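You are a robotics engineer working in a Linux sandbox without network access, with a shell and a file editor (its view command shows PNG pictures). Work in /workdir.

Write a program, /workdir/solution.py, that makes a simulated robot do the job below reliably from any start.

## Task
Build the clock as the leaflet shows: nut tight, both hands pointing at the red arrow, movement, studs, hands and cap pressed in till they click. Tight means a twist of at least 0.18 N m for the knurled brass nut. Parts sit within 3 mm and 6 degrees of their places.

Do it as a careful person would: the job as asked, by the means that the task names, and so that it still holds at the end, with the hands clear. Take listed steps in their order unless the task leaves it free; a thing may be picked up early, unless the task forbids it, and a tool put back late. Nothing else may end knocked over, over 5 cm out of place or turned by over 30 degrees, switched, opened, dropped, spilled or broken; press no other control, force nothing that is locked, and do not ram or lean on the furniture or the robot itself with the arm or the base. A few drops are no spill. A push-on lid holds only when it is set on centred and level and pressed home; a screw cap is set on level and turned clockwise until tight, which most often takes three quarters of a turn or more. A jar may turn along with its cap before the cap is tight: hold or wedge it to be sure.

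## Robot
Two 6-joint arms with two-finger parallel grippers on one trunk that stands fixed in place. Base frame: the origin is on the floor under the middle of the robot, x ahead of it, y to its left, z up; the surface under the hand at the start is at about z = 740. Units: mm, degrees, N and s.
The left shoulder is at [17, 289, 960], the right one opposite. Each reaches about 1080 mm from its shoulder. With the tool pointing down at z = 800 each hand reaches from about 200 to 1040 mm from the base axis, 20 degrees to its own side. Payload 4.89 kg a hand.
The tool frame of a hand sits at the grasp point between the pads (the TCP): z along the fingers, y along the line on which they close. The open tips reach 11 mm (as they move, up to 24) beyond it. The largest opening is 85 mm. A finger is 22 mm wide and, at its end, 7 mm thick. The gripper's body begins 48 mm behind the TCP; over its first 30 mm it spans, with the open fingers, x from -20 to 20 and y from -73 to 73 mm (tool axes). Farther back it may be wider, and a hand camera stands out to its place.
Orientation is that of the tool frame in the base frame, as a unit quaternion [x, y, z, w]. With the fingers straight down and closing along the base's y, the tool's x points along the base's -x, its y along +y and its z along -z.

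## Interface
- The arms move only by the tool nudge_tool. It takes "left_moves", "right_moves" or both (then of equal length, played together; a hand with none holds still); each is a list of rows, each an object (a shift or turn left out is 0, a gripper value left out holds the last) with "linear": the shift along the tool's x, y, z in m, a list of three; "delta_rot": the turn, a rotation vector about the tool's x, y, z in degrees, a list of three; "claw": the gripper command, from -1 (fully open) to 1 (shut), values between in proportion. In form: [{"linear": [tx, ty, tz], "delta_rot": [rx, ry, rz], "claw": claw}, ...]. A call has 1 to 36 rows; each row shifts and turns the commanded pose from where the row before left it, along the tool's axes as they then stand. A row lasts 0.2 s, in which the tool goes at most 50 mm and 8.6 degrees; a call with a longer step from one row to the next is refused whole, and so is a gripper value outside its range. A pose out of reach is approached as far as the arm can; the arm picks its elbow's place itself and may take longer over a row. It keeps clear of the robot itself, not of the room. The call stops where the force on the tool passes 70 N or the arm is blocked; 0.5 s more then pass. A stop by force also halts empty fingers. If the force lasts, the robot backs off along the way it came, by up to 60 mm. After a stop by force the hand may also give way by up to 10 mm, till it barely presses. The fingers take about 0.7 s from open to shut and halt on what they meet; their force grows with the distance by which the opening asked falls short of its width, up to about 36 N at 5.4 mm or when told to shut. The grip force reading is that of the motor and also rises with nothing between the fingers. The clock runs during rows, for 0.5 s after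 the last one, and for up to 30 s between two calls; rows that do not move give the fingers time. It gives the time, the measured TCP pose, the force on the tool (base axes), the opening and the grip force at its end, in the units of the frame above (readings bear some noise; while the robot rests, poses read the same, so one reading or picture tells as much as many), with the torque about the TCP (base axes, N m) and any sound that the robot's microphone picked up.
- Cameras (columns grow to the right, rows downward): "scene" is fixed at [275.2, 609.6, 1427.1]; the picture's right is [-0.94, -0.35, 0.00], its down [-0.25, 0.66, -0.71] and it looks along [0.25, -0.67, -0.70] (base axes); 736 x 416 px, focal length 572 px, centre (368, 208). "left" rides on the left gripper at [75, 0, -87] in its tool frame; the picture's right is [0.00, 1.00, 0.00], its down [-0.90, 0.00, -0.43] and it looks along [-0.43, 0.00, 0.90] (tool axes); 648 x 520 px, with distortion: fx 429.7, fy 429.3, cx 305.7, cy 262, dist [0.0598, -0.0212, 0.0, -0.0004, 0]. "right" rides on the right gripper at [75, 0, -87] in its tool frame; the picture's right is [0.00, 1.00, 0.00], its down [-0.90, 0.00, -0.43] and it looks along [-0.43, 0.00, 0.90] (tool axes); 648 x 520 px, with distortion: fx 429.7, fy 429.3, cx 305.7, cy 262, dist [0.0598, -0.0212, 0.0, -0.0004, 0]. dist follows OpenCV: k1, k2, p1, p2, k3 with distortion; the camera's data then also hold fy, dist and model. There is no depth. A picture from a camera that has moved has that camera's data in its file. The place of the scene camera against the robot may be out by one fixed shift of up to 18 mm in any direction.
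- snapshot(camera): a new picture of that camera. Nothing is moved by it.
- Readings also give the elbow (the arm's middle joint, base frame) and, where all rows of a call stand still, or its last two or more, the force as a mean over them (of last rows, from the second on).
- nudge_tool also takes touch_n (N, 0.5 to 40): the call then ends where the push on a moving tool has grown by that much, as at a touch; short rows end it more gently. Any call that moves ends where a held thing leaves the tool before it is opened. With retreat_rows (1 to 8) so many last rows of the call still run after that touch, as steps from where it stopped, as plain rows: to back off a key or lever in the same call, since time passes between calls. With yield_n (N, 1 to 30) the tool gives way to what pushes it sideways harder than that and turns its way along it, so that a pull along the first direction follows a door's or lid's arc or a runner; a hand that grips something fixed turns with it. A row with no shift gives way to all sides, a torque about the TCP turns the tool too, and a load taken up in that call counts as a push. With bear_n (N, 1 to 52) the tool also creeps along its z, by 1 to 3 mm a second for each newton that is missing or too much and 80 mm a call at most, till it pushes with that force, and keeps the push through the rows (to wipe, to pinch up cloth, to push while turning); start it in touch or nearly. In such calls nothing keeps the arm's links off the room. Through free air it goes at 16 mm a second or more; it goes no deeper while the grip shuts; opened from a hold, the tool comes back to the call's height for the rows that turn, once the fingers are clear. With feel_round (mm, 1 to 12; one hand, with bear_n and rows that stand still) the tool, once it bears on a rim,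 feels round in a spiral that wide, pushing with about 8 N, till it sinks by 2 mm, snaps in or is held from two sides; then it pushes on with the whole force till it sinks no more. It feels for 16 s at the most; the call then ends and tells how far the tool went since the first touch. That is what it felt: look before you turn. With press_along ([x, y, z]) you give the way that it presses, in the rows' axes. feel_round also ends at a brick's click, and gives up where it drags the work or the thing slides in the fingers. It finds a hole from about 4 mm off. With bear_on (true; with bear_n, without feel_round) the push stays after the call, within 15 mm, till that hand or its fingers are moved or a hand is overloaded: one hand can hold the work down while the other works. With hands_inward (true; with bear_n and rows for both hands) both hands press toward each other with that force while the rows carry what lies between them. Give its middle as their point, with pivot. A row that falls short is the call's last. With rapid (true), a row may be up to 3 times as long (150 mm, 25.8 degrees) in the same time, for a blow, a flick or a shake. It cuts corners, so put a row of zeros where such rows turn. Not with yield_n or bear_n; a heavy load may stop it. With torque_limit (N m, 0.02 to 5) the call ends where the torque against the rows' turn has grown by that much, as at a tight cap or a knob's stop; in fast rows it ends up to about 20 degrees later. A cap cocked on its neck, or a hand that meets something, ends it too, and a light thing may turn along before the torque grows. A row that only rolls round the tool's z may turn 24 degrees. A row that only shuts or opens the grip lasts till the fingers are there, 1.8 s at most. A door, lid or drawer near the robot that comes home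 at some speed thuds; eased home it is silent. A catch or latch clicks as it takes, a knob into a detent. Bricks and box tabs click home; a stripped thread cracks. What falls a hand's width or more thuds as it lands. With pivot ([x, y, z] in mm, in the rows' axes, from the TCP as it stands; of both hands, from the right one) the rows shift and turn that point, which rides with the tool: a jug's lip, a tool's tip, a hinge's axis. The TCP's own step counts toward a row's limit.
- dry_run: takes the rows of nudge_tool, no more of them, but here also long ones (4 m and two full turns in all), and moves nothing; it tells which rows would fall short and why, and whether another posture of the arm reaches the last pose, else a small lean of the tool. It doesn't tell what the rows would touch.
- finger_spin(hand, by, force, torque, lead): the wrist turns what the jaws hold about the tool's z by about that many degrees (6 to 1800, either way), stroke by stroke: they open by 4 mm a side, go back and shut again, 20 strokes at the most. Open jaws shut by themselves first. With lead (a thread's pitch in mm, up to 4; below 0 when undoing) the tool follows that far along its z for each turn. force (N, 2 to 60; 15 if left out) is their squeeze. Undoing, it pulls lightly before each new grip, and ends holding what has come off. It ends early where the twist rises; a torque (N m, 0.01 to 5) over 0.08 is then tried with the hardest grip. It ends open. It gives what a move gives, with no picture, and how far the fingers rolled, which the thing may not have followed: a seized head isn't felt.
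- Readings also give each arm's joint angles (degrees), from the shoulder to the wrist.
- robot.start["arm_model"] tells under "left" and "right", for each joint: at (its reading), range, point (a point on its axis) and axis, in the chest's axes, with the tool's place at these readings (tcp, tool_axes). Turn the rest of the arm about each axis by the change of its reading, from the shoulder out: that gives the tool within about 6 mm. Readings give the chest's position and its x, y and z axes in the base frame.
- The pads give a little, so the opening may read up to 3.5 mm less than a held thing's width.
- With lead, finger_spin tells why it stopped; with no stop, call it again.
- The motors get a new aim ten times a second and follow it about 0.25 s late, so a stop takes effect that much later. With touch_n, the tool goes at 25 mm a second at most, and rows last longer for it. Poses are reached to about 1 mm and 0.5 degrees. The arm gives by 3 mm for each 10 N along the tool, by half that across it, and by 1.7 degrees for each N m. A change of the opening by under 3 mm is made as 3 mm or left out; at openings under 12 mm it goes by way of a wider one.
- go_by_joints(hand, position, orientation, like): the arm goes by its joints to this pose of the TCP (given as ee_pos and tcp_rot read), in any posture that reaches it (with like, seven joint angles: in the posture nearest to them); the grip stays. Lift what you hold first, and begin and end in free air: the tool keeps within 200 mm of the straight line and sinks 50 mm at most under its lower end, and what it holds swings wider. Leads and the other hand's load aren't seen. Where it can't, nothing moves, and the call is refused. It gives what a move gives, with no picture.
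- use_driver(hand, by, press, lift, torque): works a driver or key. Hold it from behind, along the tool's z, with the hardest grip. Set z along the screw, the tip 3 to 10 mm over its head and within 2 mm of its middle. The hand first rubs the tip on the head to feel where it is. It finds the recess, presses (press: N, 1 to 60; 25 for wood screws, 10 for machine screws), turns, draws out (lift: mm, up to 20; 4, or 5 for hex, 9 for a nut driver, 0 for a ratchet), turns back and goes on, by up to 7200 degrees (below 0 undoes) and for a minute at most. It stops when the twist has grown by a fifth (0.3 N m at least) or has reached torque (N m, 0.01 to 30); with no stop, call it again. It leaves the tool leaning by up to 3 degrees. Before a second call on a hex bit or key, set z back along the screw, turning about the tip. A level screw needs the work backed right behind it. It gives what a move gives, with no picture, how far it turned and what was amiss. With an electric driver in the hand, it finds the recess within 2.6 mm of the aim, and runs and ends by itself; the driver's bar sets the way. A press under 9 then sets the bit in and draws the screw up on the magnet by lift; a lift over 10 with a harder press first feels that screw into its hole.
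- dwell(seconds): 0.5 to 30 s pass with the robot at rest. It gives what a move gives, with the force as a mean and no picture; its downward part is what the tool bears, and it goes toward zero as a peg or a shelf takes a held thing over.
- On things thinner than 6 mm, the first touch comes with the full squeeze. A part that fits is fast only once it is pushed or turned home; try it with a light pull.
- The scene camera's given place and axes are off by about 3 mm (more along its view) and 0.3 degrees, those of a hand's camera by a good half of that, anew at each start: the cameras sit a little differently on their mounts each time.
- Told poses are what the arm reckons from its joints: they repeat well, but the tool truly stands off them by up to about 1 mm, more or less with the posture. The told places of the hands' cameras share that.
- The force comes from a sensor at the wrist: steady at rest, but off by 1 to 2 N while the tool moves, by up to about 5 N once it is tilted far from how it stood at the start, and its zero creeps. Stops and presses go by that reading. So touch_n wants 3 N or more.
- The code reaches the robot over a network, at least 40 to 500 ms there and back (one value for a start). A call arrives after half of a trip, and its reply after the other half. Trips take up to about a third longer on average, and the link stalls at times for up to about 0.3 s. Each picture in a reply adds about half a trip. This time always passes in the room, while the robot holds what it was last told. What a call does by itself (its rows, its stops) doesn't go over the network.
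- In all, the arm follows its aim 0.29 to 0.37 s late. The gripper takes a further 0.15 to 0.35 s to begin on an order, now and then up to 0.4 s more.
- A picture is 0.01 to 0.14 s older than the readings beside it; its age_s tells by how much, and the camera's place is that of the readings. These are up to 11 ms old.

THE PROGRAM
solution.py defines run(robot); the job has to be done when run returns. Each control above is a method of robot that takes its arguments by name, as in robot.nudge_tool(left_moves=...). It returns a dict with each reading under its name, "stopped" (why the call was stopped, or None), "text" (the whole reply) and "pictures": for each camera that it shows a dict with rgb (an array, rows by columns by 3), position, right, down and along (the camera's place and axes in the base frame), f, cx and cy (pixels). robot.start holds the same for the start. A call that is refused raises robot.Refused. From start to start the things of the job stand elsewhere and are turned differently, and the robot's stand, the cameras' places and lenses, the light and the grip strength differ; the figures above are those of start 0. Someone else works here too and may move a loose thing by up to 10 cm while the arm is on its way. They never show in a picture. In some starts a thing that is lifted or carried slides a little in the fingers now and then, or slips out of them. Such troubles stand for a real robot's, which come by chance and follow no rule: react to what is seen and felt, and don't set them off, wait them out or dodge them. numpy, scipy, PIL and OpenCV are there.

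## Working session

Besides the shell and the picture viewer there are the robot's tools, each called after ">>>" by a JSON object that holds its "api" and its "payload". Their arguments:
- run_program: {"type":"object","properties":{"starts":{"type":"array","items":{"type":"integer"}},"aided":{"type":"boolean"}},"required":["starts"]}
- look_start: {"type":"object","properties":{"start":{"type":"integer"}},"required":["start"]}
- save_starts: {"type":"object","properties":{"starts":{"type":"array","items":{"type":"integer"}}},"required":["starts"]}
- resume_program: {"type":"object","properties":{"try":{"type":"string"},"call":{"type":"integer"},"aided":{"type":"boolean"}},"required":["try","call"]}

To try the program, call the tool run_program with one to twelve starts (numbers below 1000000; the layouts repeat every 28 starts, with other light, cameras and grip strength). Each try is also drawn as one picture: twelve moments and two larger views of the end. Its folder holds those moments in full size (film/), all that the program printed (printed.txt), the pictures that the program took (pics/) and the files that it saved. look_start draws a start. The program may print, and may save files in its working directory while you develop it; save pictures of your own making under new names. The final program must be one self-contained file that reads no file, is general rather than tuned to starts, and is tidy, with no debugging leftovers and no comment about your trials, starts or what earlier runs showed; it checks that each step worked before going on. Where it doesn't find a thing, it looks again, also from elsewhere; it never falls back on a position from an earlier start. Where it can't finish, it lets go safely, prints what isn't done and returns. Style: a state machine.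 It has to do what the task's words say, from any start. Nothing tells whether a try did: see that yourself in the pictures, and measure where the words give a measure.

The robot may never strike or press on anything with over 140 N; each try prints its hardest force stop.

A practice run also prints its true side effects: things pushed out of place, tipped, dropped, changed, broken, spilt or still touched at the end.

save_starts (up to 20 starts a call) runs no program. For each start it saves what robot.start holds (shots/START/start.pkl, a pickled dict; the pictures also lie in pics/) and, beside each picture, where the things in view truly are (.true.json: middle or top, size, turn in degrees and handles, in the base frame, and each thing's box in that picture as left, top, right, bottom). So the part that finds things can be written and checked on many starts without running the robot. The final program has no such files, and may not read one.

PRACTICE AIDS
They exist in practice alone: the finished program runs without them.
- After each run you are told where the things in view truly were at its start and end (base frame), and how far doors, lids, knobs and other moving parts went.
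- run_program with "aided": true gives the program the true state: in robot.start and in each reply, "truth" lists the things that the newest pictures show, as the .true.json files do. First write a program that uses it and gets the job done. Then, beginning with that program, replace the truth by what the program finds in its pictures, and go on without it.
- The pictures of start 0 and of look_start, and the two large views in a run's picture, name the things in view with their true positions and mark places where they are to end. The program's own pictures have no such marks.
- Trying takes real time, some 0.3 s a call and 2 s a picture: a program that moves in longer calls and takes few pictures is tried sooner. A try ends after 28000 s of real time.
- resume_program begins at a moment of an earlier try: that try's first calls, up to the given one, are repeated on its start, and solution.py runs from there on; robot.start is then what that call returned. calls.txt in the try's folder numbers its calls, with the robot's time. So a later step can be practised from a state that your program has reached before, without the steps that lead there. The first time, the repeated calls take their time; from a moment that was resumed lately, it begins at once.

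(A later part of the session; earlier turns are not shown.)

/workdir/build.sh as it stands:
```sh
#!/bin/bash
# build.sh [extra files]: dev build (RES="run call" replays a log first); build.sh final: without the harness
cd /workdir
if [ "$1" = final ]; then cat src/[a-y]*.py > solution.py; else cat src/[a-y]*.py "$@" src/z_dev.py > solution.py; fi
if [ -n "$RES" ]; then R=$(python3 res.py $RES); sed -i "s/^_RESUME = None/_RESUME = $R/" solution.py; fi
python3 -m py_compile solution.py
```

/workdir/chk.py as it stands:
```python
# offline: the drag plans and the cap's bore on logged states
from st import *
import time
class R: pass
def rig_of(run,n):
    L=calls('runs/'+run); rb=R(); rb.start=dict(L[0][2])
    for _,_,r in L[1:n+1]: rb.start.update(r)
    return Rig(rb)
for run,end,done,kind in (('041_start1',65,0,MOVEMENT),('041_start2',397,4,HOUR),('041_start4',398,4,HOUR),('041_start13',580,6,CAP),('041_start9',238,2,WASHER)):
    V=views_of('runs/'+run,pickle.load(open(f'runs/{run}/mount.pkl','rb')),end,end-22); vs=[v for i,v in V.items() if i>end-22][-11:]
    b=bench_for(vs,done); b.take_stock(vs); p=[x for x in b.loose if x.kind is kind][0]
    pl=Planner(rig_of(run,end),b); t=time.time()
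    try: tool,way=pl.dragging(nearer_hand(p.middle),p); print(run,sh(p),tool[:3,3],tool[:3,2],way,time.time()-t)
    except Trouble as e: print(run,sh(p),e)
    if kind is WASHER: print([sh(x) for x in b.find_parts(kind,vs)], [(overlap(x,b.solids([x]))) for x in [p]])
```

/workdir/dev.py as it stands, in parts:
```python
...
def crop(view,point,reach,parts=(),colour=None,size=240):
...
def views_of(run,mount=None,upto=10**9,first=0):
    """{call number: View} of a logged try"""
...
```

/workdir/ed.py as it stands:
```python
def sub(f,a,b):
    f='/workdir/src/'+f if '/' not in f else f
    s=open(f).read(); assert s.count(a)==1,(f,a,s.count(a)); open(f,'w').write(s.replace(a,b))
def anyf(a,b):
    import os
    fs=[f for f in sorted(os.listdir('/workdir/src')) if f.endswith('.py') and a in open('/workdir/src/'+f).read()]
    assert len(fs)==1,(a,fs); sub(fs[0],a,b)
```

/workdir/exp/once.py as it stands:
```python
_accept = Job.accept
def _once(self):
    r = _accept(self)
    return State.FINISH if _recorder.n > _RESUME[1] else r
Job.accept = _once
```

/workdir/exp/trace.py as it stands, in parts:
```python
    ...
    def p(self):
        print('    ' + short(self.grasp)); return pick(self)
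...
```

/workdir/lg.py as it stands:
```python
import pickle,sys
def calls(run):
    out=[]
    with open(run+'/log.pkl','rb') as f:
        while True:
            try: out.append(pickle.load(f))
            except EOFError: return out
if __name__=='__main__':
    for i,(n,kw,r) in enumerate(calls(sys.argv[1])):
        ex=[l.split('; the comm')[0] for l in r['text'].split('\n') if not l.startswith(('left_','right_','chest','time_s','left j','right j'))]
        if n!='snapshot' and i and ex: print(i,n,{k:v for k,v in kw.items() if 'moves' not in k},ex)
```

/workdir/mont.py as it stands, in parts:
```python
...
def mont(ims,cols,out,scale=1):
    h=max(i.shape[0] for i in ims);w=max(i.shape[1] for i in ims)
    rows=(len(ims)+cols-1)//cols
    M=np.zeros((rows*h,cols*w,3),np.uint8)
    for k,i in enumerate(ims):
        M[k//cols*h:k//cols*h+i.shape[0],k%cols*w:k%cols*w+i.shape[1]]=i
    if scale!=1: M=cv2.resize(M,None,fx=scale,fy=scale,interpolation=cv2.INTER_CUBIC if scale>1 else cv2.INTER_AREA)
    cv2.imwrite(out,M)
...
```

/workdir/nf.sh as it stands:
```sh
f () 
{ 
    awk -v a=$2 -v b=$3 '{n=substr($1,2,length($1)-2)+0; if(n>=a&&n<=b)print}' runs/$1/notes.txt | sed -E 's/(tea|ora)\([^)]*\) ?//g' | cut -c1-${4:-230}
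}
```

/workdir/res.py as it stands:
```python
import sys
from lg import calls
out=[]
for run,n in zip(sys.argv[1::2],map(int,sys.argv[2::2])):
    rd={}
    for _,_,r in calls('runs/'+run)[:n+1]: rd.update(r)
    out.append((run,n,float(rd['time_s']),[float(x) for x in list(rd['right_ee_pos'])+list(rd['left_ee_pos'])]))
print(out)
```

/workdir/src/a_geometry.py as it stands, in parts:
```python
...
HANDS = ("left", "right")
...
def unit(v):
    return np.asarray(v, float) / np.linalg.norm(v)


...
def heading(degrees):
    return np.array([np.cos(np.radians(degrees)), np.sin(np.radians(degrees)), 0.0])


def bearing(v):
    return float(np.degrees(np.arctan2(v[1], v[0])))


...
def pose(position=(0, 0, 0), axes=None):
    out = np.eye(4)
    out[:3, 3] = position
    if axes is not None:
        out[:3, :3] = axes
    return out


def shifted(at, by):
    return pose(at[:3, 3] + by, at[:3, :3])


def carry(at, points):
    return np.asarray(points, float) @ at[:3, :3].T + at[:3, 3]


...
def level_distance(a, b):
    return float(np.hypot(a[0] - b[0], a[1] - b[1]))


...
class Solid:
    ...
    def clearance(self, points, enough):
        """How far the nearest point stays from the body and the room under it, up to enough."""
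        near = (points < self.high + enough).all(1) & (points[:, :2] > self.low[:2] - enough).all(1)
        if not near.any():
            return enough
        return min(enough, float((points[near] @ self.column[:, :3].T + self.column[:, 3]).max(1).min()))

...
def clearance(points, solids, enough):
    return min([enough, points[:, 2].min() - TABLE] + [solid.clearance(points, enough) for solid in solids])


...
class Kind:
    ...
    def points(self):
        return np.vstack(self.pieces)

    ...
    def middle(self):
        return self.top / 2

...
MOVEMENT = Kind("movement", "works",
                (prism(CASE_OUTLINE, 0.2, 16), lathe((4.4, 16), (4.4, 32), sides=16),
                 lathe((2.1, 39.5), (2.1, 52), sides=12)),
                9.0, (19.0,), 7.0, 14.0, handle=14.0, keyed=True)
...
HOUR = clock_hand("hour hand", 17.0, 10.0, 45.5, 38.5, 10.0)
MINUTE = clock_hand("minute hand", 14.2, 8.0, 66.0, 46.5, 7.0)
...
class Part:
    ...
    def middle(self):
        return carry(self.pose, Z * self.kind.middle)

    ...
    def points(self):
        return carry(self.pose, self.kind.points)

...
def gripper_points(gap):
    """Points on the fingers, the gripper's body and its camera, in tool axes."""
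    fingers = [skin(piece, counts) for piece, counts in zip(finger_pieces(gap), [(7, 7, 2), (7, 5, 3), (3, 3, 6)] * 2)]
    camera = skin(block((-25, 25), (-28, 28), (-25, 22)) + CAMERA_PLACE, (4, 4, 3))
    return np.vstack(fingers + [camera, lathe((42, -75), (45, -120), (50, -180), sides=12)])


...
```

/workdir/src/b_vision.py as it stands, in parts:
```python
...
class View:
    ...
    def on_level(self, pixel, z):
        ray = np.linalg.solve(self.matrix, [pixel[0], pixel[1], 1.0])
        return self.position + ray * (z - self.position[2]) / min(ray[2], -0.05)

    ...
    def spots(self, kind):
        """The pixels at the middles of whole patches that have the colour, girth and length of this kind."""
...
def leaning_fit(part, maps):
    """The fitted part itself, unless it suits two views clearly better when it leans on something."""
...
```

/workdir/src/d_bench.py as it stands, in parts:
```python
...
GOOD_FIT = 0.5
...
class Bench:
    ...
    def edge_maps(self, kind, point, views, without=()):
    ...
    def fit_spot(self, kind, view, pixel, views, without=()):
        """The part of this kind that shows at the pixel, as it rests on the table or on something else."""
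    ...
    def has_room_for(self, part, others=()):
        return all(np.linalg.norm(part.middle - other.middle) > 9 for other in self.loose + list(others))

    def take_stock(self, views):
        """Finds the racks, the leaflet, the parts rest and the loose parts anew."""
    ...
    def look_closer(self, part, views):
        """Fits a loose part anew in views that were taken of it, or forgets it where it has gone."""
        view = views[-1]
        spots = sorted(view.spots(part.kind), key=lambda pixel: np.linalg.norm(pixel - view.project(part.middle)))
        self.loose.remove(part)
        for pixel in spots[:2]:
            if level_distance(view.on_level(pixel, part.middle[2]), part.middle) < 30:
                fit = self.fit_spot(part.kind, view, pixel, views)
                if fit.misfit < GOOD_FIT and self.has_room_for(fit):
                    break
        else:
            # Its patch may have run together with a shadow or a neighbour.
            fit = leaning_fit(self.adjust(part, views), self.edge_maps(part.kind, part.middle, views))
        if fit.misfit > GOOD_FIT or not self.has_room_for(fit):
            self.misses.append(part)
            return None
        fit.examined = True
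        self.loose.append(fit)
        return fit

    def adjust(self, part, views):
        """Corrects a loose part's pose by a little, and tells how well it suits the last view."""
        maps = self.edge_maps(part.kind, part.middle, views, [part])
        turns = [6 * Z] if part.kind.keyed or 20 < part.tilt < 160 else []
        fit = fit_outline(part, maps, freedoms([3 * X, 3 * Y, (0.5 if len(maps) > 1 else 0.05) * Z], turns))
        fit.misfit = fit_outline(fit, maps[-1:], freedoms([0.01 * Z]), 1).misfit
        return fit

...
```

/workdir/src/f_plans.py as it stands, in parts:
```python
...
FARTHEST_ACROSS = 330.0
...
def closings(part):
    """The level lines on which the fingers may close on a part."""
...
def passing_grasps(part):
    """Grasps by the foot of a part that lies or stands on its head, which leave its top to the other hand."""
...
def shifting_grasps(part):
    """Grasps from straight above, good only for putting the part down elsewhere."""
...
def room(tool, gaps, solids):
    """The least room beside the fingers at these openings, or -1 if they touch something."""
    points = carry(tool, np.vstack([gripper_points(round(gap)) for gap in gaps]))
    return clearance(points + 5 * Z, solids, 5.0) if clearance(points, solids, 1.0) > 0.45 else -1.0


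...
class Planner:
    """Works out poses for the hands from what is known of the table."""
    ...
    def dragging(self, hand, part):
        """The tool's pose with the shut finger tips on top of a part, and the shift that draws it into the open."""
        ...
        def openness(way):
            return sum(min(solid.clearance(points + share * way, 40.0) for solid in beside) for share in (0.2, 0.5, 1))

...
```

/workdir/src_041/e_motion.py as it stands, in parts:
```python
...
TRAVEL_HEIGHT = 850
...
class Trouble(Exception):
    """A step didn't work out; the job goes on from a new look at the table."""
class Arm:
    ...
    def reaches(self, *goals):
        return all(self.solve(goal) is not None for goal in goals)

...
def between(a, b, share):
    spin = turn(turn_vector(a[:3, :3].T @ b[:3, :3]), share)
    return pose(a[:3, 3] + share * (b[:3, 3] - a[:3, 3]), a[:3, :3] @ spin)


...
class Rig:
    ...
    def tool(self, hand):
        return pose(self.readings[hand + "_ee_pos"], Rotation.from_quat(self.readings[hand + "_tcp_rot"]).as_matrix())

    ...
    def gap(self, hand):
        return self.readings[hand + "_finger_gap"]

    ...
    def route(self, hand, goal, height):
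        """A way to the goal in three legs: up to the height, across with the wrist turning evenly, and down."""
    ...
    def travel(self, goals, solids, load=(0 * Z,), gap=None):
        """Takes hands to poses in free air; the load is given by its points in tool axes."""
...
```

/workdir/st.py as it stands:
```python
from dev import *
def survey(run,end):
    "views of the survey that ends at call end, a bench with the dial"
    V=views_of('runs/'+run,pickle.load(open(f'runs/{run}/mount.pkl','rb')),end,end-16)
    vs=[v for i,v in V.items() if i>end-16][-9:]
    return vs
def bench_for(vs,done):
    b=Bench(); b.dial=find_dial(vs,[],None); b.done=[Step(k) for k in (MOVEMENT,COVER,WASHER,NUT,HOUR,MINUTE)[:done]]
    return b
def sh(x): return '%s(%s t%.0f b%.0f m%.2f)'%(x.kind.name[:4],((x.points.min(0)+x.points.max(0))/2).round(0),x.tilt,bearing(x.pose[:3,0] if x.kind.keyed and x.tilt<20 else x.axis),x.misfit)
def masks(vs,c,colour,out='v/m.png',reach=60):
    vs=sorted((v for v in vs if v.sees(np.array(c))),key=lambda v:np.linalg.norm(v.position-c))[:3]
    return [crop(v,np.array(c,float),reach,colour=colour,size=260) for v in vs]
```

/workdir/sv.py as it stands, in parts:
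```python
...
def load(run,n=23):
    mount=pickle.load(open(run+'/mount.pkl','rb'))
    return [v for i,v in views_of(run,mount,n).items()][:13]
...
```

```bash
cd /workdir; cat > e2.py <<'EOF'
from ed import *
anyf('''        return [sign * unit(np.cross(Z, part.pose[:3, 0])) for sign in (1, -1)]
    if 15''','''        return [part.pose[:3, 1], -part.pose[:3, 1]]
    if 15''')
anyf('''    square = closings(part)
    lines''','''    square = closings(part)
    if part.kind in (HOUR, MINUTE):
        square = [sign * np.cross(Z, heading(bearing(part.pose[:3, 0]))) for sign in (1, -1)]
    lines''')
EOF
python3 e2.py; cat > chk2.py <<'EOF'
from st import *
ims=[]
for run,end,looks in (('042_start2',397,(399,401)),('042_start2',427,(429,431)),('042_start2',452,(454,456)),('041_start4',398,(401,403)),('041_start4',398,(433,435))):
    V=views_of('runs/'+run,pickle.load(open(f'runs/{run}/mount.pkl','rb')),looks[1],end-22); vs=[v for i,v in V.items() if end-22<i<=end][-11:]
    b=bench_for(vs,4); b.take_stock(vs); p=[x for x in b.loose if x.kind is HOUR][0]
    close=[v for i,v in V.items()][-2:]; t=time.time()
    f=b.look_closer(p,close); print(run,sh(p),f and sh(f),f and bearing(f.pose[:3,0]),time.time()-t)
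    ims+=[crop(v,p.middle,55,[f] if f else [],colour='dark',size=200) for v in close]
mont(ims,6,'v/m.png')
EOF
python3 chk2.py
```

```text
042_start2 hour([ 677. -136.  744.] t0 b-170 m0.29) hour([ 672. -122.  749.] t90 b48 m0.46) 137.86938609984207 1.4449694156646729
042_start2 hour([ 671. -145.  748.] t90 b-86 m0.28) hour([ 671. -145.  748.] t90 b-87 m0.30) 3.402126165469261 0.43550968170166016
042_start2 hour([ 671. -146.  748.] t90 b-87 m0.27) hour([ 671. -146.  749.] t71 b-85 m0.29) 3.4376327556909625 0.3760950565338135
041_start4 hour([ 656. -125.  744.] t0 b-4 m0.35) hour([ 650. -136.  744.] t0 b-40 m0.40) -39.6423342708613 1.8943939208984375
041_start4 hour([ 656. -125.  744.] t0 b-4 m0.35) hour([ 651. -135.  744.] t0 b-35 m0.39) -35.45076615424984 1.8405389785766602
```

View /workdir/v/m.png

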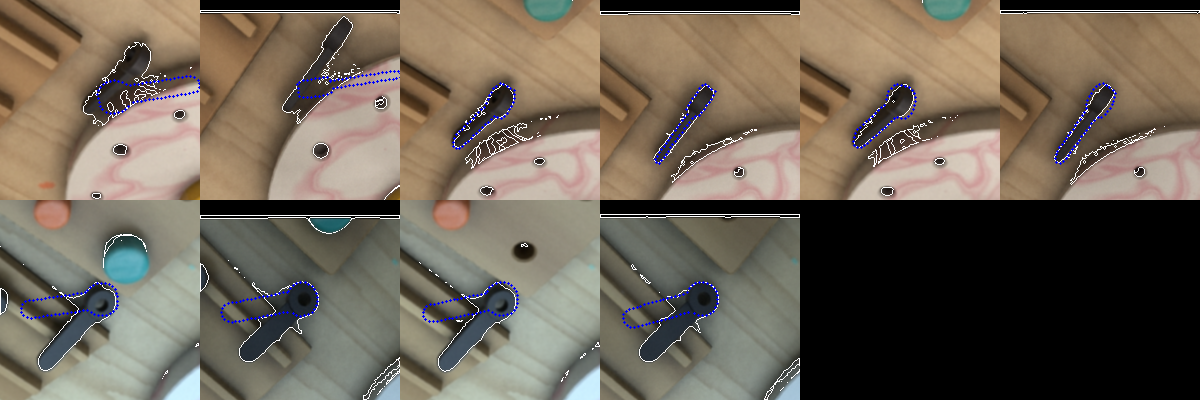

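```bash
cd /workdir; cat > e2.py <<'EOF'
from ed import *
anyf('''        for pixel in spots[:2]:
            if level_distance(view.on_level(pixel, part.middle[2]), part.middle) < 30:
                fit = self.fit_spot(part.kind, view, pixel, views)
                if fit.misfit < GOOD_FIT and self.has_room_for(fit):
                    break
        else:
            # Its patch may have run together with a shadow or a neighbour.
            fit = leaning_fit(self.adjust(part, views), self.edge_maps(part.kind, part.middle, views))
''','''        fits = (self.fit_spot(part.kind, view, pixel, views) for pixel in spots[:2]
                if level_distance(view.on_level(pixel, part.middle[2]), part.middle) < 30)
        fit = next((fit for fit in fits if fit.misfit < GOOD_FIT and self.has_room_for(fit)), None)
        if fit is None or fit.misfit > 0.3 and not fit.kind.pin:
            # Its patch may have run together with a shadow or a neighbour.
            as_known = leaning_fit(self.adjust(part, views), self.edge_maps(part.kind, part.middle, views))
            fit = as_known if fit is None or as_known.misfit < fit.misfit - 0.08 else fit
''')
EOF
python3 e2.py; python3 chk2.py; sed -i 's/print(run,sh(p),f and sh(f)/print(run,sh(p),b.rest[:3,3],f and sh(f)/' chk2.py
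```

```text
042_start2 hour([ 677. -136.  744.] t0 b-170 m0.29) hour([ 672. -122.  749.] t90 b48 m0.46) 137.86938609984207 1.9843549728393555
042_start2 hour([ 671. -145.  748.] t90 b-86 m0.28) hour([ 671. -145.  748.] t90 b-87 m0.30) 3.402126165469261 0.3886270523071289
042_start2 hour([ 671. -146.  748.] t90 b-87 m0.27) hour([ 671. -146.  749.] t71 b-85 m0.29) 3.4376327556909625 0.5037076473236084
041_start4 hour([ 656. -125.  744.] t0 b-4 m0.35) hour([ 654. -127.  752.] t25 b166 m0.25) -7.918971688708767 2.2500548362731934
041_start4 hour([ 656. -125.  744.] t0 b-4 m0.35) hour([ 654. -127.  752.] t26 b168 m0.24) -8.413494368436009 2.0388197898864746
```

```bash
cd /workdir; RES="041_start1 67 042_start2 431 041_start4 403 041_start13 580 041_start9 238 041_start0 190" ./build.sh exp/drop.py exp/trace.py exp/once.py
```

```text
(no output)
```

>>> {"api": "resume_program", "payload": {"try": "041_start1", "call": 67, "aided": true}}

```text
start 1: the program ran to its end; ended at 832 s after 227 calls; force stops 0; side effects: none; picture: runs/043_start1/film.png
truly, at the start (base frame, mm): marbled clock dial middle [572.0, 23.0, 748.0], turned -90.0 degrees; yellow centre cover middle [402.0, 67.0, 745.0], turned -56.0 degrees; steel washer middle [675.0, -215.0, 758.0], turned -90.0 degrees; small orange stud middle [488.0, 303.0, 748.0], turned -54.0 degrees; large teal stud middle [401.0, 192.0, 750.0], turned 75.0 degrees; small orange stud middle [362.0, 120.0, 748.0], turned -8.0 degrees; small orange stud middle [619.0, 260.0, 748.0], turned 116.0 degrees; small orange stud middle [583.0, 230.0, 760.0], turned -90.0 degrees; large teal stud middle [679.0, 161.0, 750.0], turned 72.0 degrees; small orange stud middle [474.0, -132.0, 748.0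], turned 144.0 degrees; small orange stud middle [542.0, -167.0, 760.0], turned -81.0 degrees; large teal stud middle [481.0, -302.0, 750.0], turned 8.0 degrees; large teal stud middle [576.0, -118.0, 760.0], turned -81.0 degrees; small orange stud middle [583.0, -160.0, 760.0], turned -81.0 degrees; small orange stud middle [590.0, -201.0, 760.0], turned -81.0 degrees; clock movement middle [773.0, 185.0, 766.0], turned -69.0 degrees
truly, at the end (base frame, mm): marbled clock dial middle [572.0, 23.0, 748.0], turned -90.0 degrees; yellow centre cover middle [402.0, 67.0, 745.0], turned -56.0 degrees; steel washer middle [675.0, -215.0, 758.0], turned -90.0 degrees; small orange stud middle [488.0, 303.0, 748.0], turned -54.0 degrees; large teal stud middle [401.0, 192.0, 750.0], turned 75.0 degrees; small orange stud middle [362.0, 120.0, 748.0], turned -8.0 degrees; small orange stud middle [619.0, 260.0, 748.0], turned 116.0 degrees; small orange stud middle [583.0, 230.0, 760.0], turned -90.0 degrees; large teal stud middle [679.0, 161.0, 750.0], turned 72.0 degrees; small orange stud middle [474.0, -132.0, 748.0], turned 144.0 degrees; small orange stud middle [542.0, -167.0, 760.0], turned -81.0 degrees; large teal stud middle [481.0, -302.0, 750.0], turned 8.0 degrees; large teal stud middle [576.0, -118.0, 760.0], turned -81.0 degrees; small orange stud middle [583.0, -160.0, 760.0], turned -81.0 degrees; small orange stud middle [590.0, -201.0, 760.0], turned -81.0 degrees; clock movement middle [906.0, 185.0, 758.0], turned -93.0 degrees
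real time 1232 s, cpu 608 s
```

>>> {"api": "resume_program", "payload": {"try": "041_start13", "call": 580, "aided": true}}

```text
start 13: the program ran to its end; ended at 1253 s after 29 calls; force stops 0; side effects: none; picture: runs/044_start13/film.png
truly, at the start (base frame, mm): marbled clock dial middle [804.0, -40.0, 748.0], turned 179.0 degrees; yellow centre cover middle [802.0, 235.0, 745.0], turned 134.0 degrees; steel washer middle [785.0, -330.0, 758.0], turned -104.0 degrees; small orange stud middle [639.0, 280.0, 748.0], turned 161.0 degrees; large teal stud middle [517.0, 108.0, 750.0], turned 161.0 degrees; small orange stud middle [588.0, 141.0, 748.0], turned 97.0 degrees; small orange stud middle [668.0, 259.0, 748.0], turned 120.0 degrees; small orange stud middle [722.0, 168.0, 748.0], turned -59.0 degrees; large teal stud middle [683.0, 138.0, 760.0], turned -90.0 degrees; small orange stud middle [572.0, -188.0, 750.0], turned 175.0 degrees; small orange stud middle [625.0, -263.0, 760.0], turned -88.0 degrees; large teal stud middle [535.0, -151.0, 750.0], turned 168.0 degrees; large teal stud middle [661.0, -77.0, 750.0], turned 70.0 degrees; small orange stud middle [667.0, -262.0, 760.0], turned -88.0 degrees; small orange stud middle [668.0, -304.0, 760.0], turned -88.0 degrees; clock movement middle [654.0, 24.0, 758.0], turned -46.0 degrees
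truly, at the end (base frame, mm): marbled clock dial middle [804.0, -40.0, 748.0], turned 178.0 degrees; yellow centre cover middle [804.0, -39.0, 762.0], turned 118.0 degrees; small orange stud middle [639.0, 280.0, 748.0], turned 161.0 degrees; large teal stud middle [517.0, 108.0, 750.0], turned 161.0 degrees; small orange stud middle [588.0, 141.0, 748.0], turned 97.0 degrees; small orange stud middle [668.0, 259.0, 748.0], turned 120.0 degrees; small orange stud middle [722.0, 168.0, 748.0], turned -59.0 degrees; large teal stud middle [683.0, 138.0, 760.0], turned -90.0 degrees; small orange stud middle [572.0, -188.0, 750.0], turned 175.0 degrees; small orange stud middle [625.0, -263.0, 760.0], turned -88.0 degrees; large teal stud middle [535.0, -151.0, 750.0], turned 168.0 degrees; large teal stud middle [661.0, -77.0, 750.0], turned 70.0 degrees; small orange stud middle [667.0, -262.0, 760.0], turned -88.0 degrees; small orange stud middle [668.0, -304.0, 760.0], turned -88.0 degrees; knurled brass nut middle [804.0, -40.0, 774.0], turned 76.0 degrees; short hour hand middle [803.0, -59.0, 782.0], turned 178.0 degrees
real time 349 s, cpu 239 s
```

>>> {"api": "resume_program", "payload": {"try": "041_start0", "call": 190, "aided": true}}

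```text
start 0: the program ran to its end; ended at 581 s after 40 calls; force stops 0; side effects: none; picture: runs/045_start0/film.png
truly, at the start (base frame, mm): marbled clock dial middle [656.0, -22.0, 748.0], turned 179.0 degrees; yellow centre cover middle [690.0, 269.0, 745.0], turned 112.0 degrees; steel washer middle [709.0, -291.0, 758.0], turned -80.0 degrees; small orange stud middle [473.0, 234.0, 748.0], turned -94.0 degrees; large teal stud middle [454.0, 76.0, 750.0], turned -92.0 degrees; small orange stud middle [496.0, 138.0, 748.0], turned 57.0 degrees; small orange stud middle [558.0, 288.0, 748.0], turned 142.0 degrees; small orange stud middle [625.0, 186.0, 748.0], turned 29.0 degrees; large teal stud middle [583.0, 138.0, 760.0], turned -90.0 degrees; small orange stud middle [436.0, -141.0, 750.0], turned 143.0 degrees; small orange stud middle [541.0, -220.0, 760.0], turned -90.0 degrees; large teal stud middle [488.0, -285.0, 750.0], turned 53.0 degrees; large teal stud middle [583.0, -178.0, 760.0], turned -90.0 degrees; small orange stud middle [583.0, -220.0, 760.0], turned -90.0 degrees; small orange stud middle [616.0, -259.0, 748.0], turned -166.0 degrees; clock movement middle [723.0, 139.0, 758.0], turned -15.0 degrees
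truly, at the end (base frame, mm): marbled clock dial middle [656.0, -21.0, 748.0], turned 179.0 degrees; yellow centre cover middle [657.0, -22.0, 762.0], turned 95.0 degrees; steel washer middle [657.0, -21.0, 769.0], turned -62.0 degrees; small orange stud middle [625.0, 186.0, 748.0], turned 29.0 degrees; small orange stud middle [436.0, -141.0, 750.0], turned 143.0 degrees; small orange stud middle [541.0, -220.0, 760.0], turned -90.0 degrees; large teal stud middle [488.0, -285.0, 750.0], turned 53.0 degrees; large teal stud middle [583.0, -178.0, 760.0], turned -90.0 degrees; small orange stud middle [583.0, -220.0, 760.0], turned -90.0 degrees; small orange stud middle [616.0, -259.0, 748.0], turned -166.0 degrees; clock movement middle [656.0, -21.0, 773.0], turned 180.0 degrees; knurled brass nut middle [403.0, -306.0, 744.0], turned 122.0 degrees; short hour hand middle [683.0, -192.0, 759.0], turned -80.0 degrees; long minute hand middle [701.0, -235.0, 759.0], turned -80.0 degrees; red end cap middle [678.0, -348.0, 746.0], turned 140.0 degrees; long white wall middle [620.0, 425.0, 774.0], turned -90.0 degrees
real time 322 s, cpu 184 s
```

```bash
cd /workdir; . nf.sh; for p in "043_start1 67" "044_start13 580" "045_start0 190"; do set -- $p; echo == $1; f $1 $2 2000 130 | grep -v 'locate_dial\|adjust\|LOOK\|SURVEY\|errand G'; done
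```

```text
== 043_start1
[67]    look_closer move([846.2 173.8 757. ] t90 b-7 m0.12) err[-1.1 -1.   2.8] y-97 t90
[67]    errand None
[67] DRAG movement t162
[70]    touch 4N 11.4 stop
[94]    take_stock dial [572.   22.6 739.7] b0.3 racks 2 rest True n=19 cov(401,67,5 t0 m0.09) mov(854,185,18 t90 m0.13) cap(686,-
[94]    errand None
[98]    look_closer move([846.9 184.9 758. ] t90 b-2 m0.17) err[0.7 0.6 0. ] y-93 t90
[98]    errand None
[98] DRAG movement t273
[101]    touch 4N 11.1 stop
[125]    take_stock dial [572.1  22.2 739.6] b0.3 racks 2 rest True n=19 cov(401,66,5 t0 m0.10) mov(888,185,18 t90 m0.13) cap(685,
[125]    errand None
[128] movement: a move fell short: out of reach
[128] RECOVER movement t358
[149]    take_stock dial [572.1  22.4 739.8] b0.2 racks 3 rest True n=19 cov(401,66,5 t0 m0.09) mov(888,185,18 t90 m0.17) cap(685,
[149]    errand None
[152] movement: a move fell short: out of reach
[152] RECOVER movement t427
[173]    take_stock dial [572.1  22.5 739.6] b0.3 racks 2 rest True n=19 cov(401,66,5 t0 m0.09) mov(888,185,18 t90 m0.12) cap(686,
[173]    errand None
[176] movement: a move fell short: out of reach
[176] RECOVER movement t493
[197]    take_stock dial [572.3  22.4 739.9] b0.3 racks 2 rest True n=19 cov(402,66,5 t0 m0.09) mov(888,185,18 t90 m0.12) cap(685,
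[197]    errand None
[200] movement: a move fell short: out of reach
[200] RECOVER movement t562
[221]    take_stock dial [572.2  22.5 739.8] b0.2 racks 2 rest True n=19 cov(402,66,5 t0 m0.09) mov(888,185,18 t90 m0.17) cap(685,
[221]    errand None
[224] movement: a move fell short: out of reach
[224] RECOVER movement t630
[245]    take_stock dial [572.2  22.5 739.6] b0.3 racks 2 rest True n=19 cov(401,67,5 t0 m0.09) mov(887,185,18 t90 m0.11) cap(686,
[245]    errand None
[248] movement: a move fell short: out of reach
[248] RECOVER movement t698
[269]    take_stock dial [572.2  22.6 739.7] b0.2 racks 2 rest True n=19 cov(401,66,5 t0 m0.09) mov(888,185,18 t90 m0.13) cap(685,
[269]    errand None
[272] movement: a move fell short: out of reach
[272] RECOVER movement t767
[293]    take_stock dial [572.1  22.3 739.6] b0.3 racks 2 rest True n=19 cov(401,66,5 t0 m0.10) mov(888,186,18 t90 m0.13) cap(686,
[293] FINISH movement t799
[293] Not done: movement, cover, washer, nut, teal stud at 12 o'clock, teal stud at 3 o'clock, teal stud at 6 o'clock, teal stud a
== 044_start13
[580]    take_stock dial [802.6 -39.9 739.7] b-91.7 racks 2 rest True n=13 cap(727,-275,7 t180 m0.13) cpu4
[584]    look_closer cap([ 727.2 -274.4  753.5] t180 b-90 m0.15)
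[584]     G(right PASS_ON c15 open26 lean0 cap([ 727.2 -274.4  753.5] t180 b-90 m0.15))
[584] PICK cap t1195
[588]    touch 5N -0.4 
[589]    grip right 15.1 37N
[590] HAND_OVER cap t1205
[594]    fit_held moved [-0.   0.3  0.8] turn 0.0 m0.10
[595]    touch 6N 0.3 
[596]    grip left 14.5 37N
[600] SET_IN cap t1229
[602]    fit_held moved [0.2 0.2 0.4] turn 0.0 m0.05
[604]    touch 7N 9.8 stop
[605]    feel_in [0.9, -0.2, -1.0] | snap | it sank and bears again, or is held from two sides z826.9
[607] CHECK cap t1248
[608]    fit_seat cap m0.04 d0.3 turn 0.0
[608] FINISH None t1248
[608] Not done: teal stud at 12 o'clock, teal stud at 3 o'clock, teal stud at 6 o'clock, teal stud at 9 o'clock, orange stud at 1 
== 045_start0
[190]    touch 7N 25.7 stop
[190] washer: it has shifted in the fingers
[190] RECOVER washer t457
[212]    take_stock dial [655.2 -20.3 739.3] b-91.0 racks 2 rest True n=17 cap(677,-348,6 t0 m0.05) nut(402,-306,4 t0 m0.03) hou(6
[216]    look_closer wash([656.7 -18.8 768. ] t0 b0 m0.27) err[0.7 2.2 0.5] y-60 t0
[216]     G(right SET_IN c8 open34 lean0 wash([656.7 -18.8 768. ] t0 b0 m0.27))
[216] PICK washer t550
[220]    touch 4N 2.1 stop
[221]    grip right 24.1 36N
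[222] SET_IN washer t564
[224]    fit_held moved [0.9 0.3 1.3] turn 0.0 m0.01 err[-0.7 -0.1 -0.3] y-62 t0
[226]    touch 7N 5.6 stop
[228] CHECK washer t576
[229]    fit_seat washer m0.03 d0.7 turn 0.0
[229] FINISH nut t576
[229] Not done: nut, teal stud at 12 o'clock, teal stud at 3 o'clock, teal stud at 6 o'clock, teal stud at 9 o'clock, orange stud 
```

```bash
cd /workdir; cat > chk3.py <<'EOF'
from st import *
exec(open('chk.py').read().split('for run')[0])
run,end='043_start1',94
V=views_of('runs/'+run,pickle.load(open(f'runs/{run}/mount.pkl','rb')),end,end-22); vs=[v for i,v in V.items() if i>end-22][-11:]
b=bench_for(vs,0); b.take_stock(vs); p=[x for x in b.loose if x.kind is MOVEMENT][0]
for w in b.leaflets: print(w.points.round())
pl=Planner(rig_of(run,end),b); print(sh(p))
solids=b.solids([p])
for g in list(passing_grasps(p))+list(shifting_grasps(p))[:4]:
    print(g.use,g.tool[:3,3],g.tool[:3,0],g.width,room(g.tool,(g.width+4,),solids),[pl.rig.arms[h].reaches(g.tool,shifted(g.tool,60*Z)) for h in HANDS])
print(pl.dragging('left',p))
for i,(n,k,r) in enumerate(calls('runs/'+run)[:100]):
    for t in r.get('truth') or []:
        if 'leaflet' in t['name']: last=t
print(last)
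EOF
python3 chk3.py; python3 - <<'EOF'
from lg import calls
for i,(n,k,r) in enumerate(calls('/workdir/runs/043_start1')):
    if i in (70,71,72,73,101,102,103,104,126,127,128): print(i,n,len(k.get('left_moves',[])),r.get('left_ee_pos'),r.get('left_wrist_force'),(r.get('stopped') or '')[:100],r.get('left_joint angles'))
EOF
```

```text
[[1051.  114.  740.]
 [1051.  453.  740.]
 [1220.  114.  740.]
 [1219.  453.  740.]
 [1220.  114. 1000.]
 [1219.  453. 1000.]]
[[ 774. -312.  740.]
 [ 749.  117.  740.]
 [ 943. -302.  740.]
 [ 918.  127.  740.]
 [ 943. -302. 1000.]
 [ 918.  127. 1000.]]
[[1052. -582.  740.]
 [1052. -324.  740.]
 [1221. -582.  740.]
 [1221. -324.  740.]
 [1221. -582. 1000.]
 [1221. -324. 1000.]]
[[ 805.  450.  740.]
 [ 803.  603.  740.]
 [ 974.  452.  740.]
 [ 972.  605.  740.]
 [ 974.  452. 1000.]
 [ 972.  605. 1000.]]
move([872. 185. 758.] t90 b-2 m0.13)
Use.PASS_ON [849.23 184.76 764.53] [-1.    0.04 -0.  ] 36.00000000000003 -1.0 [True, False]
Use.PASS_ON [849.23 184.76 769.48] [-1.    0.04 -0.  ] 36.00000000000003 -1.0 [True, False]
Use.SET_ASIDE [854.22 184.58 764.53] [ 1.   -0.04  0.  ] 36.00000000000003 -1.0 [False, False]
Use.SET_ASIDE [854.22 184.58 767.03] [ 1.   -0.04  0.  ] 36.00000000000003 -1.0 [False, False]
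Use.SET_ASIDE [854.22 184.58 772.03] [ 1.   -0.04  0.  ] 36.00000000000003 -1.0 [False, False]
Use.SET_ASIDE [854.22 184.58 777.03] [ 1.   -0.04  0.  ] 36.00000000000003 -1.0 [False, False]
(array([[ -0.5 ,   0.87,   0.  , 854.22],
       [  0.87,   0.5 ,   0.  , 184.58],
       [  0.  ,   0.  ,  -1.  , 799.98],
       [  0.  ,   0.  ,   0.  ,   1.  ]]), array([40.,  0.,  0.]))
70 nudge_tool 15 [854.7, 173.1, 804.0] [0.3, 0.6, 0.9] stopped in row 13 (left hand): the force on the tool changed by as much as was asked; the commanded  [8.0, 57.1, 0.0, 54.7, 111.9, 90.0, -52.1]
71 nudge_tool 1 [854.7, 173.1, 804.0] [-1.3, 1.0, 5.6]  [8.0, 57.1, 0.0, 54.7, 111.9, 90.0, -52.1]
72 nudge_tool 9 [847.6, 212.1, 800.3] [0.1, 0.0, -0.1]  [5.3, 54.7, 0.0, 60.0, 114.8, 90.0, -54.8]
73 nudge_tool 3 [847.4, 212.2, 855.3] [0.0, 0.4, -0.4]  [5.3, 51.4, 0.0, 57.7, 109.3, 90.0, -54.8]
101 nudge_tool 15 [854.8, 184.5, 800.1] [-0.6, -0.1, 0.7] stopped in row 13 (left hand): the force on the tool changed by as much as was asked; the commanded  [7.2, 56.9, 0.0, 55.5, 112.4, 90.0, -52.9]
102 nudge_tool 1 [854.8, 184.4, 800.1] [-1.7, 0.4, 5.5]  [7.2, 57.0, 0.0, 55.5, 112.4, 90.0, -52.9]
103 nudge_tool 9 [890.5, 185.6, 799.9] [0.9, 0.0, 1.2] stopped in row 9 (left hand): the force on the tool changed by as much as was asked; the commanded p [6.8, 62.5, 0.0, 44.4, 106.9, 90.0, -53.2]
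104 nudge_tool 3 [890.3, 185.4, 854.4] [-0.2, 0.3, -0.5]  [6.8, 59.9, 0.0, 41.3, 101.2, 90.0, -53.2]
126 nudge_tool 10 [810.4, 213.5, 844.5] [-0.4, 0.4, -0.1]  [5.5, 47.0, 0.0, 67.6, 114.5, 90.0, -14.5]
127 snapshot 0 None None  None
128 nudge_tool 15 [911.5, 205.1, 997.9] [-0.5, -0.2, -0.6]  [5.4, 69.1, 0.0, 1.7, 71.0, 90.1, 18.0]Traceback (most recent call last):
  File "/workdir/chk3.py", line 15, in <module>
    print(last)
          ^^^^
NameError: name 'last' is not defined. Did you mean: 'least'?
```

```bash
cd /workdir; cat > e2.py <<'EOF'
from ed import *
anyf('''        def openness(way):
            return sum(min(solid.clearance(points + share * way, 40.0) for solid in beside) for share in (0.2, 0.5, 1))

        for way in sorted((40 * heading(a) for a in range(0, 360, 20)), key=openness, reverse=True)[:6]:
''','''        def drawback(way):
            spare = sum(min(solid.clearance(points + share * way, 60.0) for solid in beside) for share in (0.2, 0.5, 1))
            return 0.4 * level_distance(top + way, TABLE_MIDDLE) - spare

        for way in sorted((40 * heading(a) for a in range(0, 360, 20)), key=drawback)[:6]:
''')
anyf('''0.5 * level_distance(place, (560, 0)))''','''0.5 * level_distance(place, TABLE_MIDDLE))''')
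anyf('''FARTHEST_ACROSS = 330.0
''','''TABLE_MIDDLE, FARTHEST_ACROSS = (560.0, 0.0), 330.0
''')
anyf('''        """The lowest way to the goal on which the gripper and its load keep off the solids."""
        points = np.vstack([gripper_points(round(self.gap(hand))), load])
        far = level_distance(self.aim[hand][:3, 3], goal[:3, 3]) > 130
        for height in range(TRAVEL_HEIGHT if far else TRAVEL_HEIGHT - 50, 1060, 25):
            up, across, down = self.route(hand, goal, height)
            start = up[-1] if up else self.aim[hand]
            swept = [between(a, b, share) for a, b in zip([start] + across, across) for share in (0.33, 0.67, 1)]
            if all(clearance(carry(at, points), solids, 12.0) > 11 for at in swept):
                break
        return up + across + down
''','''        """The lowest way to the goal on which the gripper and its load keep off the solids, else the clearest."""
        points = np.vstack([gripper_points(round(self.gap(hand))), load])
        far = level_distance(self.aim[hand][:3, 3], goal[:3, 3]) > 130
        ways = []
        for height in range(TRAVEL_HEIGHT if far else TRAVEL_HEIGHT - 50, 1060, 25):
            up, across, down = self.route(hand, goal, height)
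            start = up[-1] if up else self.aim[hand]
            if ways and not self.arms[hand].reaches(*up[-1:], across[-1]):
                break
            swept = [between(a, b, share) for a, b in zip([start] + across, across) for share in (0.33, 0.67, 1)]
            ways.append((min(clearance(carry(at, points), solids, 12.0) for at in swept), up + across + down))
            if ways[-1][0] > 11:
                break
        spare, way = max(ways, key=lambda way: way[0])
        if spare < -8:
            raise Trouble(f"the {hand} hand finds no clear way")
        return way
''')
EOF
python3 e2.py; python3 chk3.py 2>&1 | grep -A3 '^(array' | tail -1; grep -n "travel(" src/*.py
```

```text
       [  0.  ,   0.  ,   0.  ,   1.  ]]), array([-30.64,  25.71,   0.  ]))
src/e_motion.py:250:    def travel(self, goals, solids, load=(0 * Z,), gap=None):
src/g_job.py:76:            self.rig.travel({hand: pose((x, SIDE[hand] * (y + outward), 1130.0) - axes @ CAMERA_PLACE, axes)
src/g_job.py:185:        rig.travel({taker: shifted(taking, 110 * planned.axis)}, self.bench.solids(), gap=kind.width + 16)
src/g_job.py:350:                self.rig.travel({hand: PARK[hand]}, self.bench.solids())
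src/g_job.py:355:        self.rig.travel({hand: goal}, self.bench.solids(), self.held.points if self.held else [0 * Z], gap)
```

```bash
cd /workdir; cat > e2.py <<'EOF'
from ed import *
import re
s=open('src/e_motion.py').read()
a=s.index('        """The lowest way to the goal on which'); b=s.index('    def travel(')
s=s[:a]+'''        """The lowest way to the goal on which the gripper and its load keep off the solids, else the highest."""
        points = np.vstack([gripper_points(round(self.gap(hand))), load])
        far = level_distance(self.aim[hand][:3, 3], goal[:3, 3]) > 130
        way = None
        for height in range(TRAVEL_HEIGHT if far else TRAVEL_HEIGHT - 50, 1060, 25):
            up, across, down = self.route(hand, goal, height)
            if way and not self.arms[hand].reaches(*up[-1:], across[-1]):
                break
            way, start = up + across + down, up[-1] if up else self.aim[hand]
            swept = [between(a, b, share) for a, b in zip([start] + across, across) for share in (0.33, 0.67, 1)]
            if all(clearance(carry(at, points), solids, 12.0) > 11 for at in swept):
                break
        return way

'''+s[b:]
open('src/e_motion.py','w').write(s)
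EOF
python3 e2.py; ./build.sh exp/trace.py; cp -r src src_046
```

```text
(no output)
```

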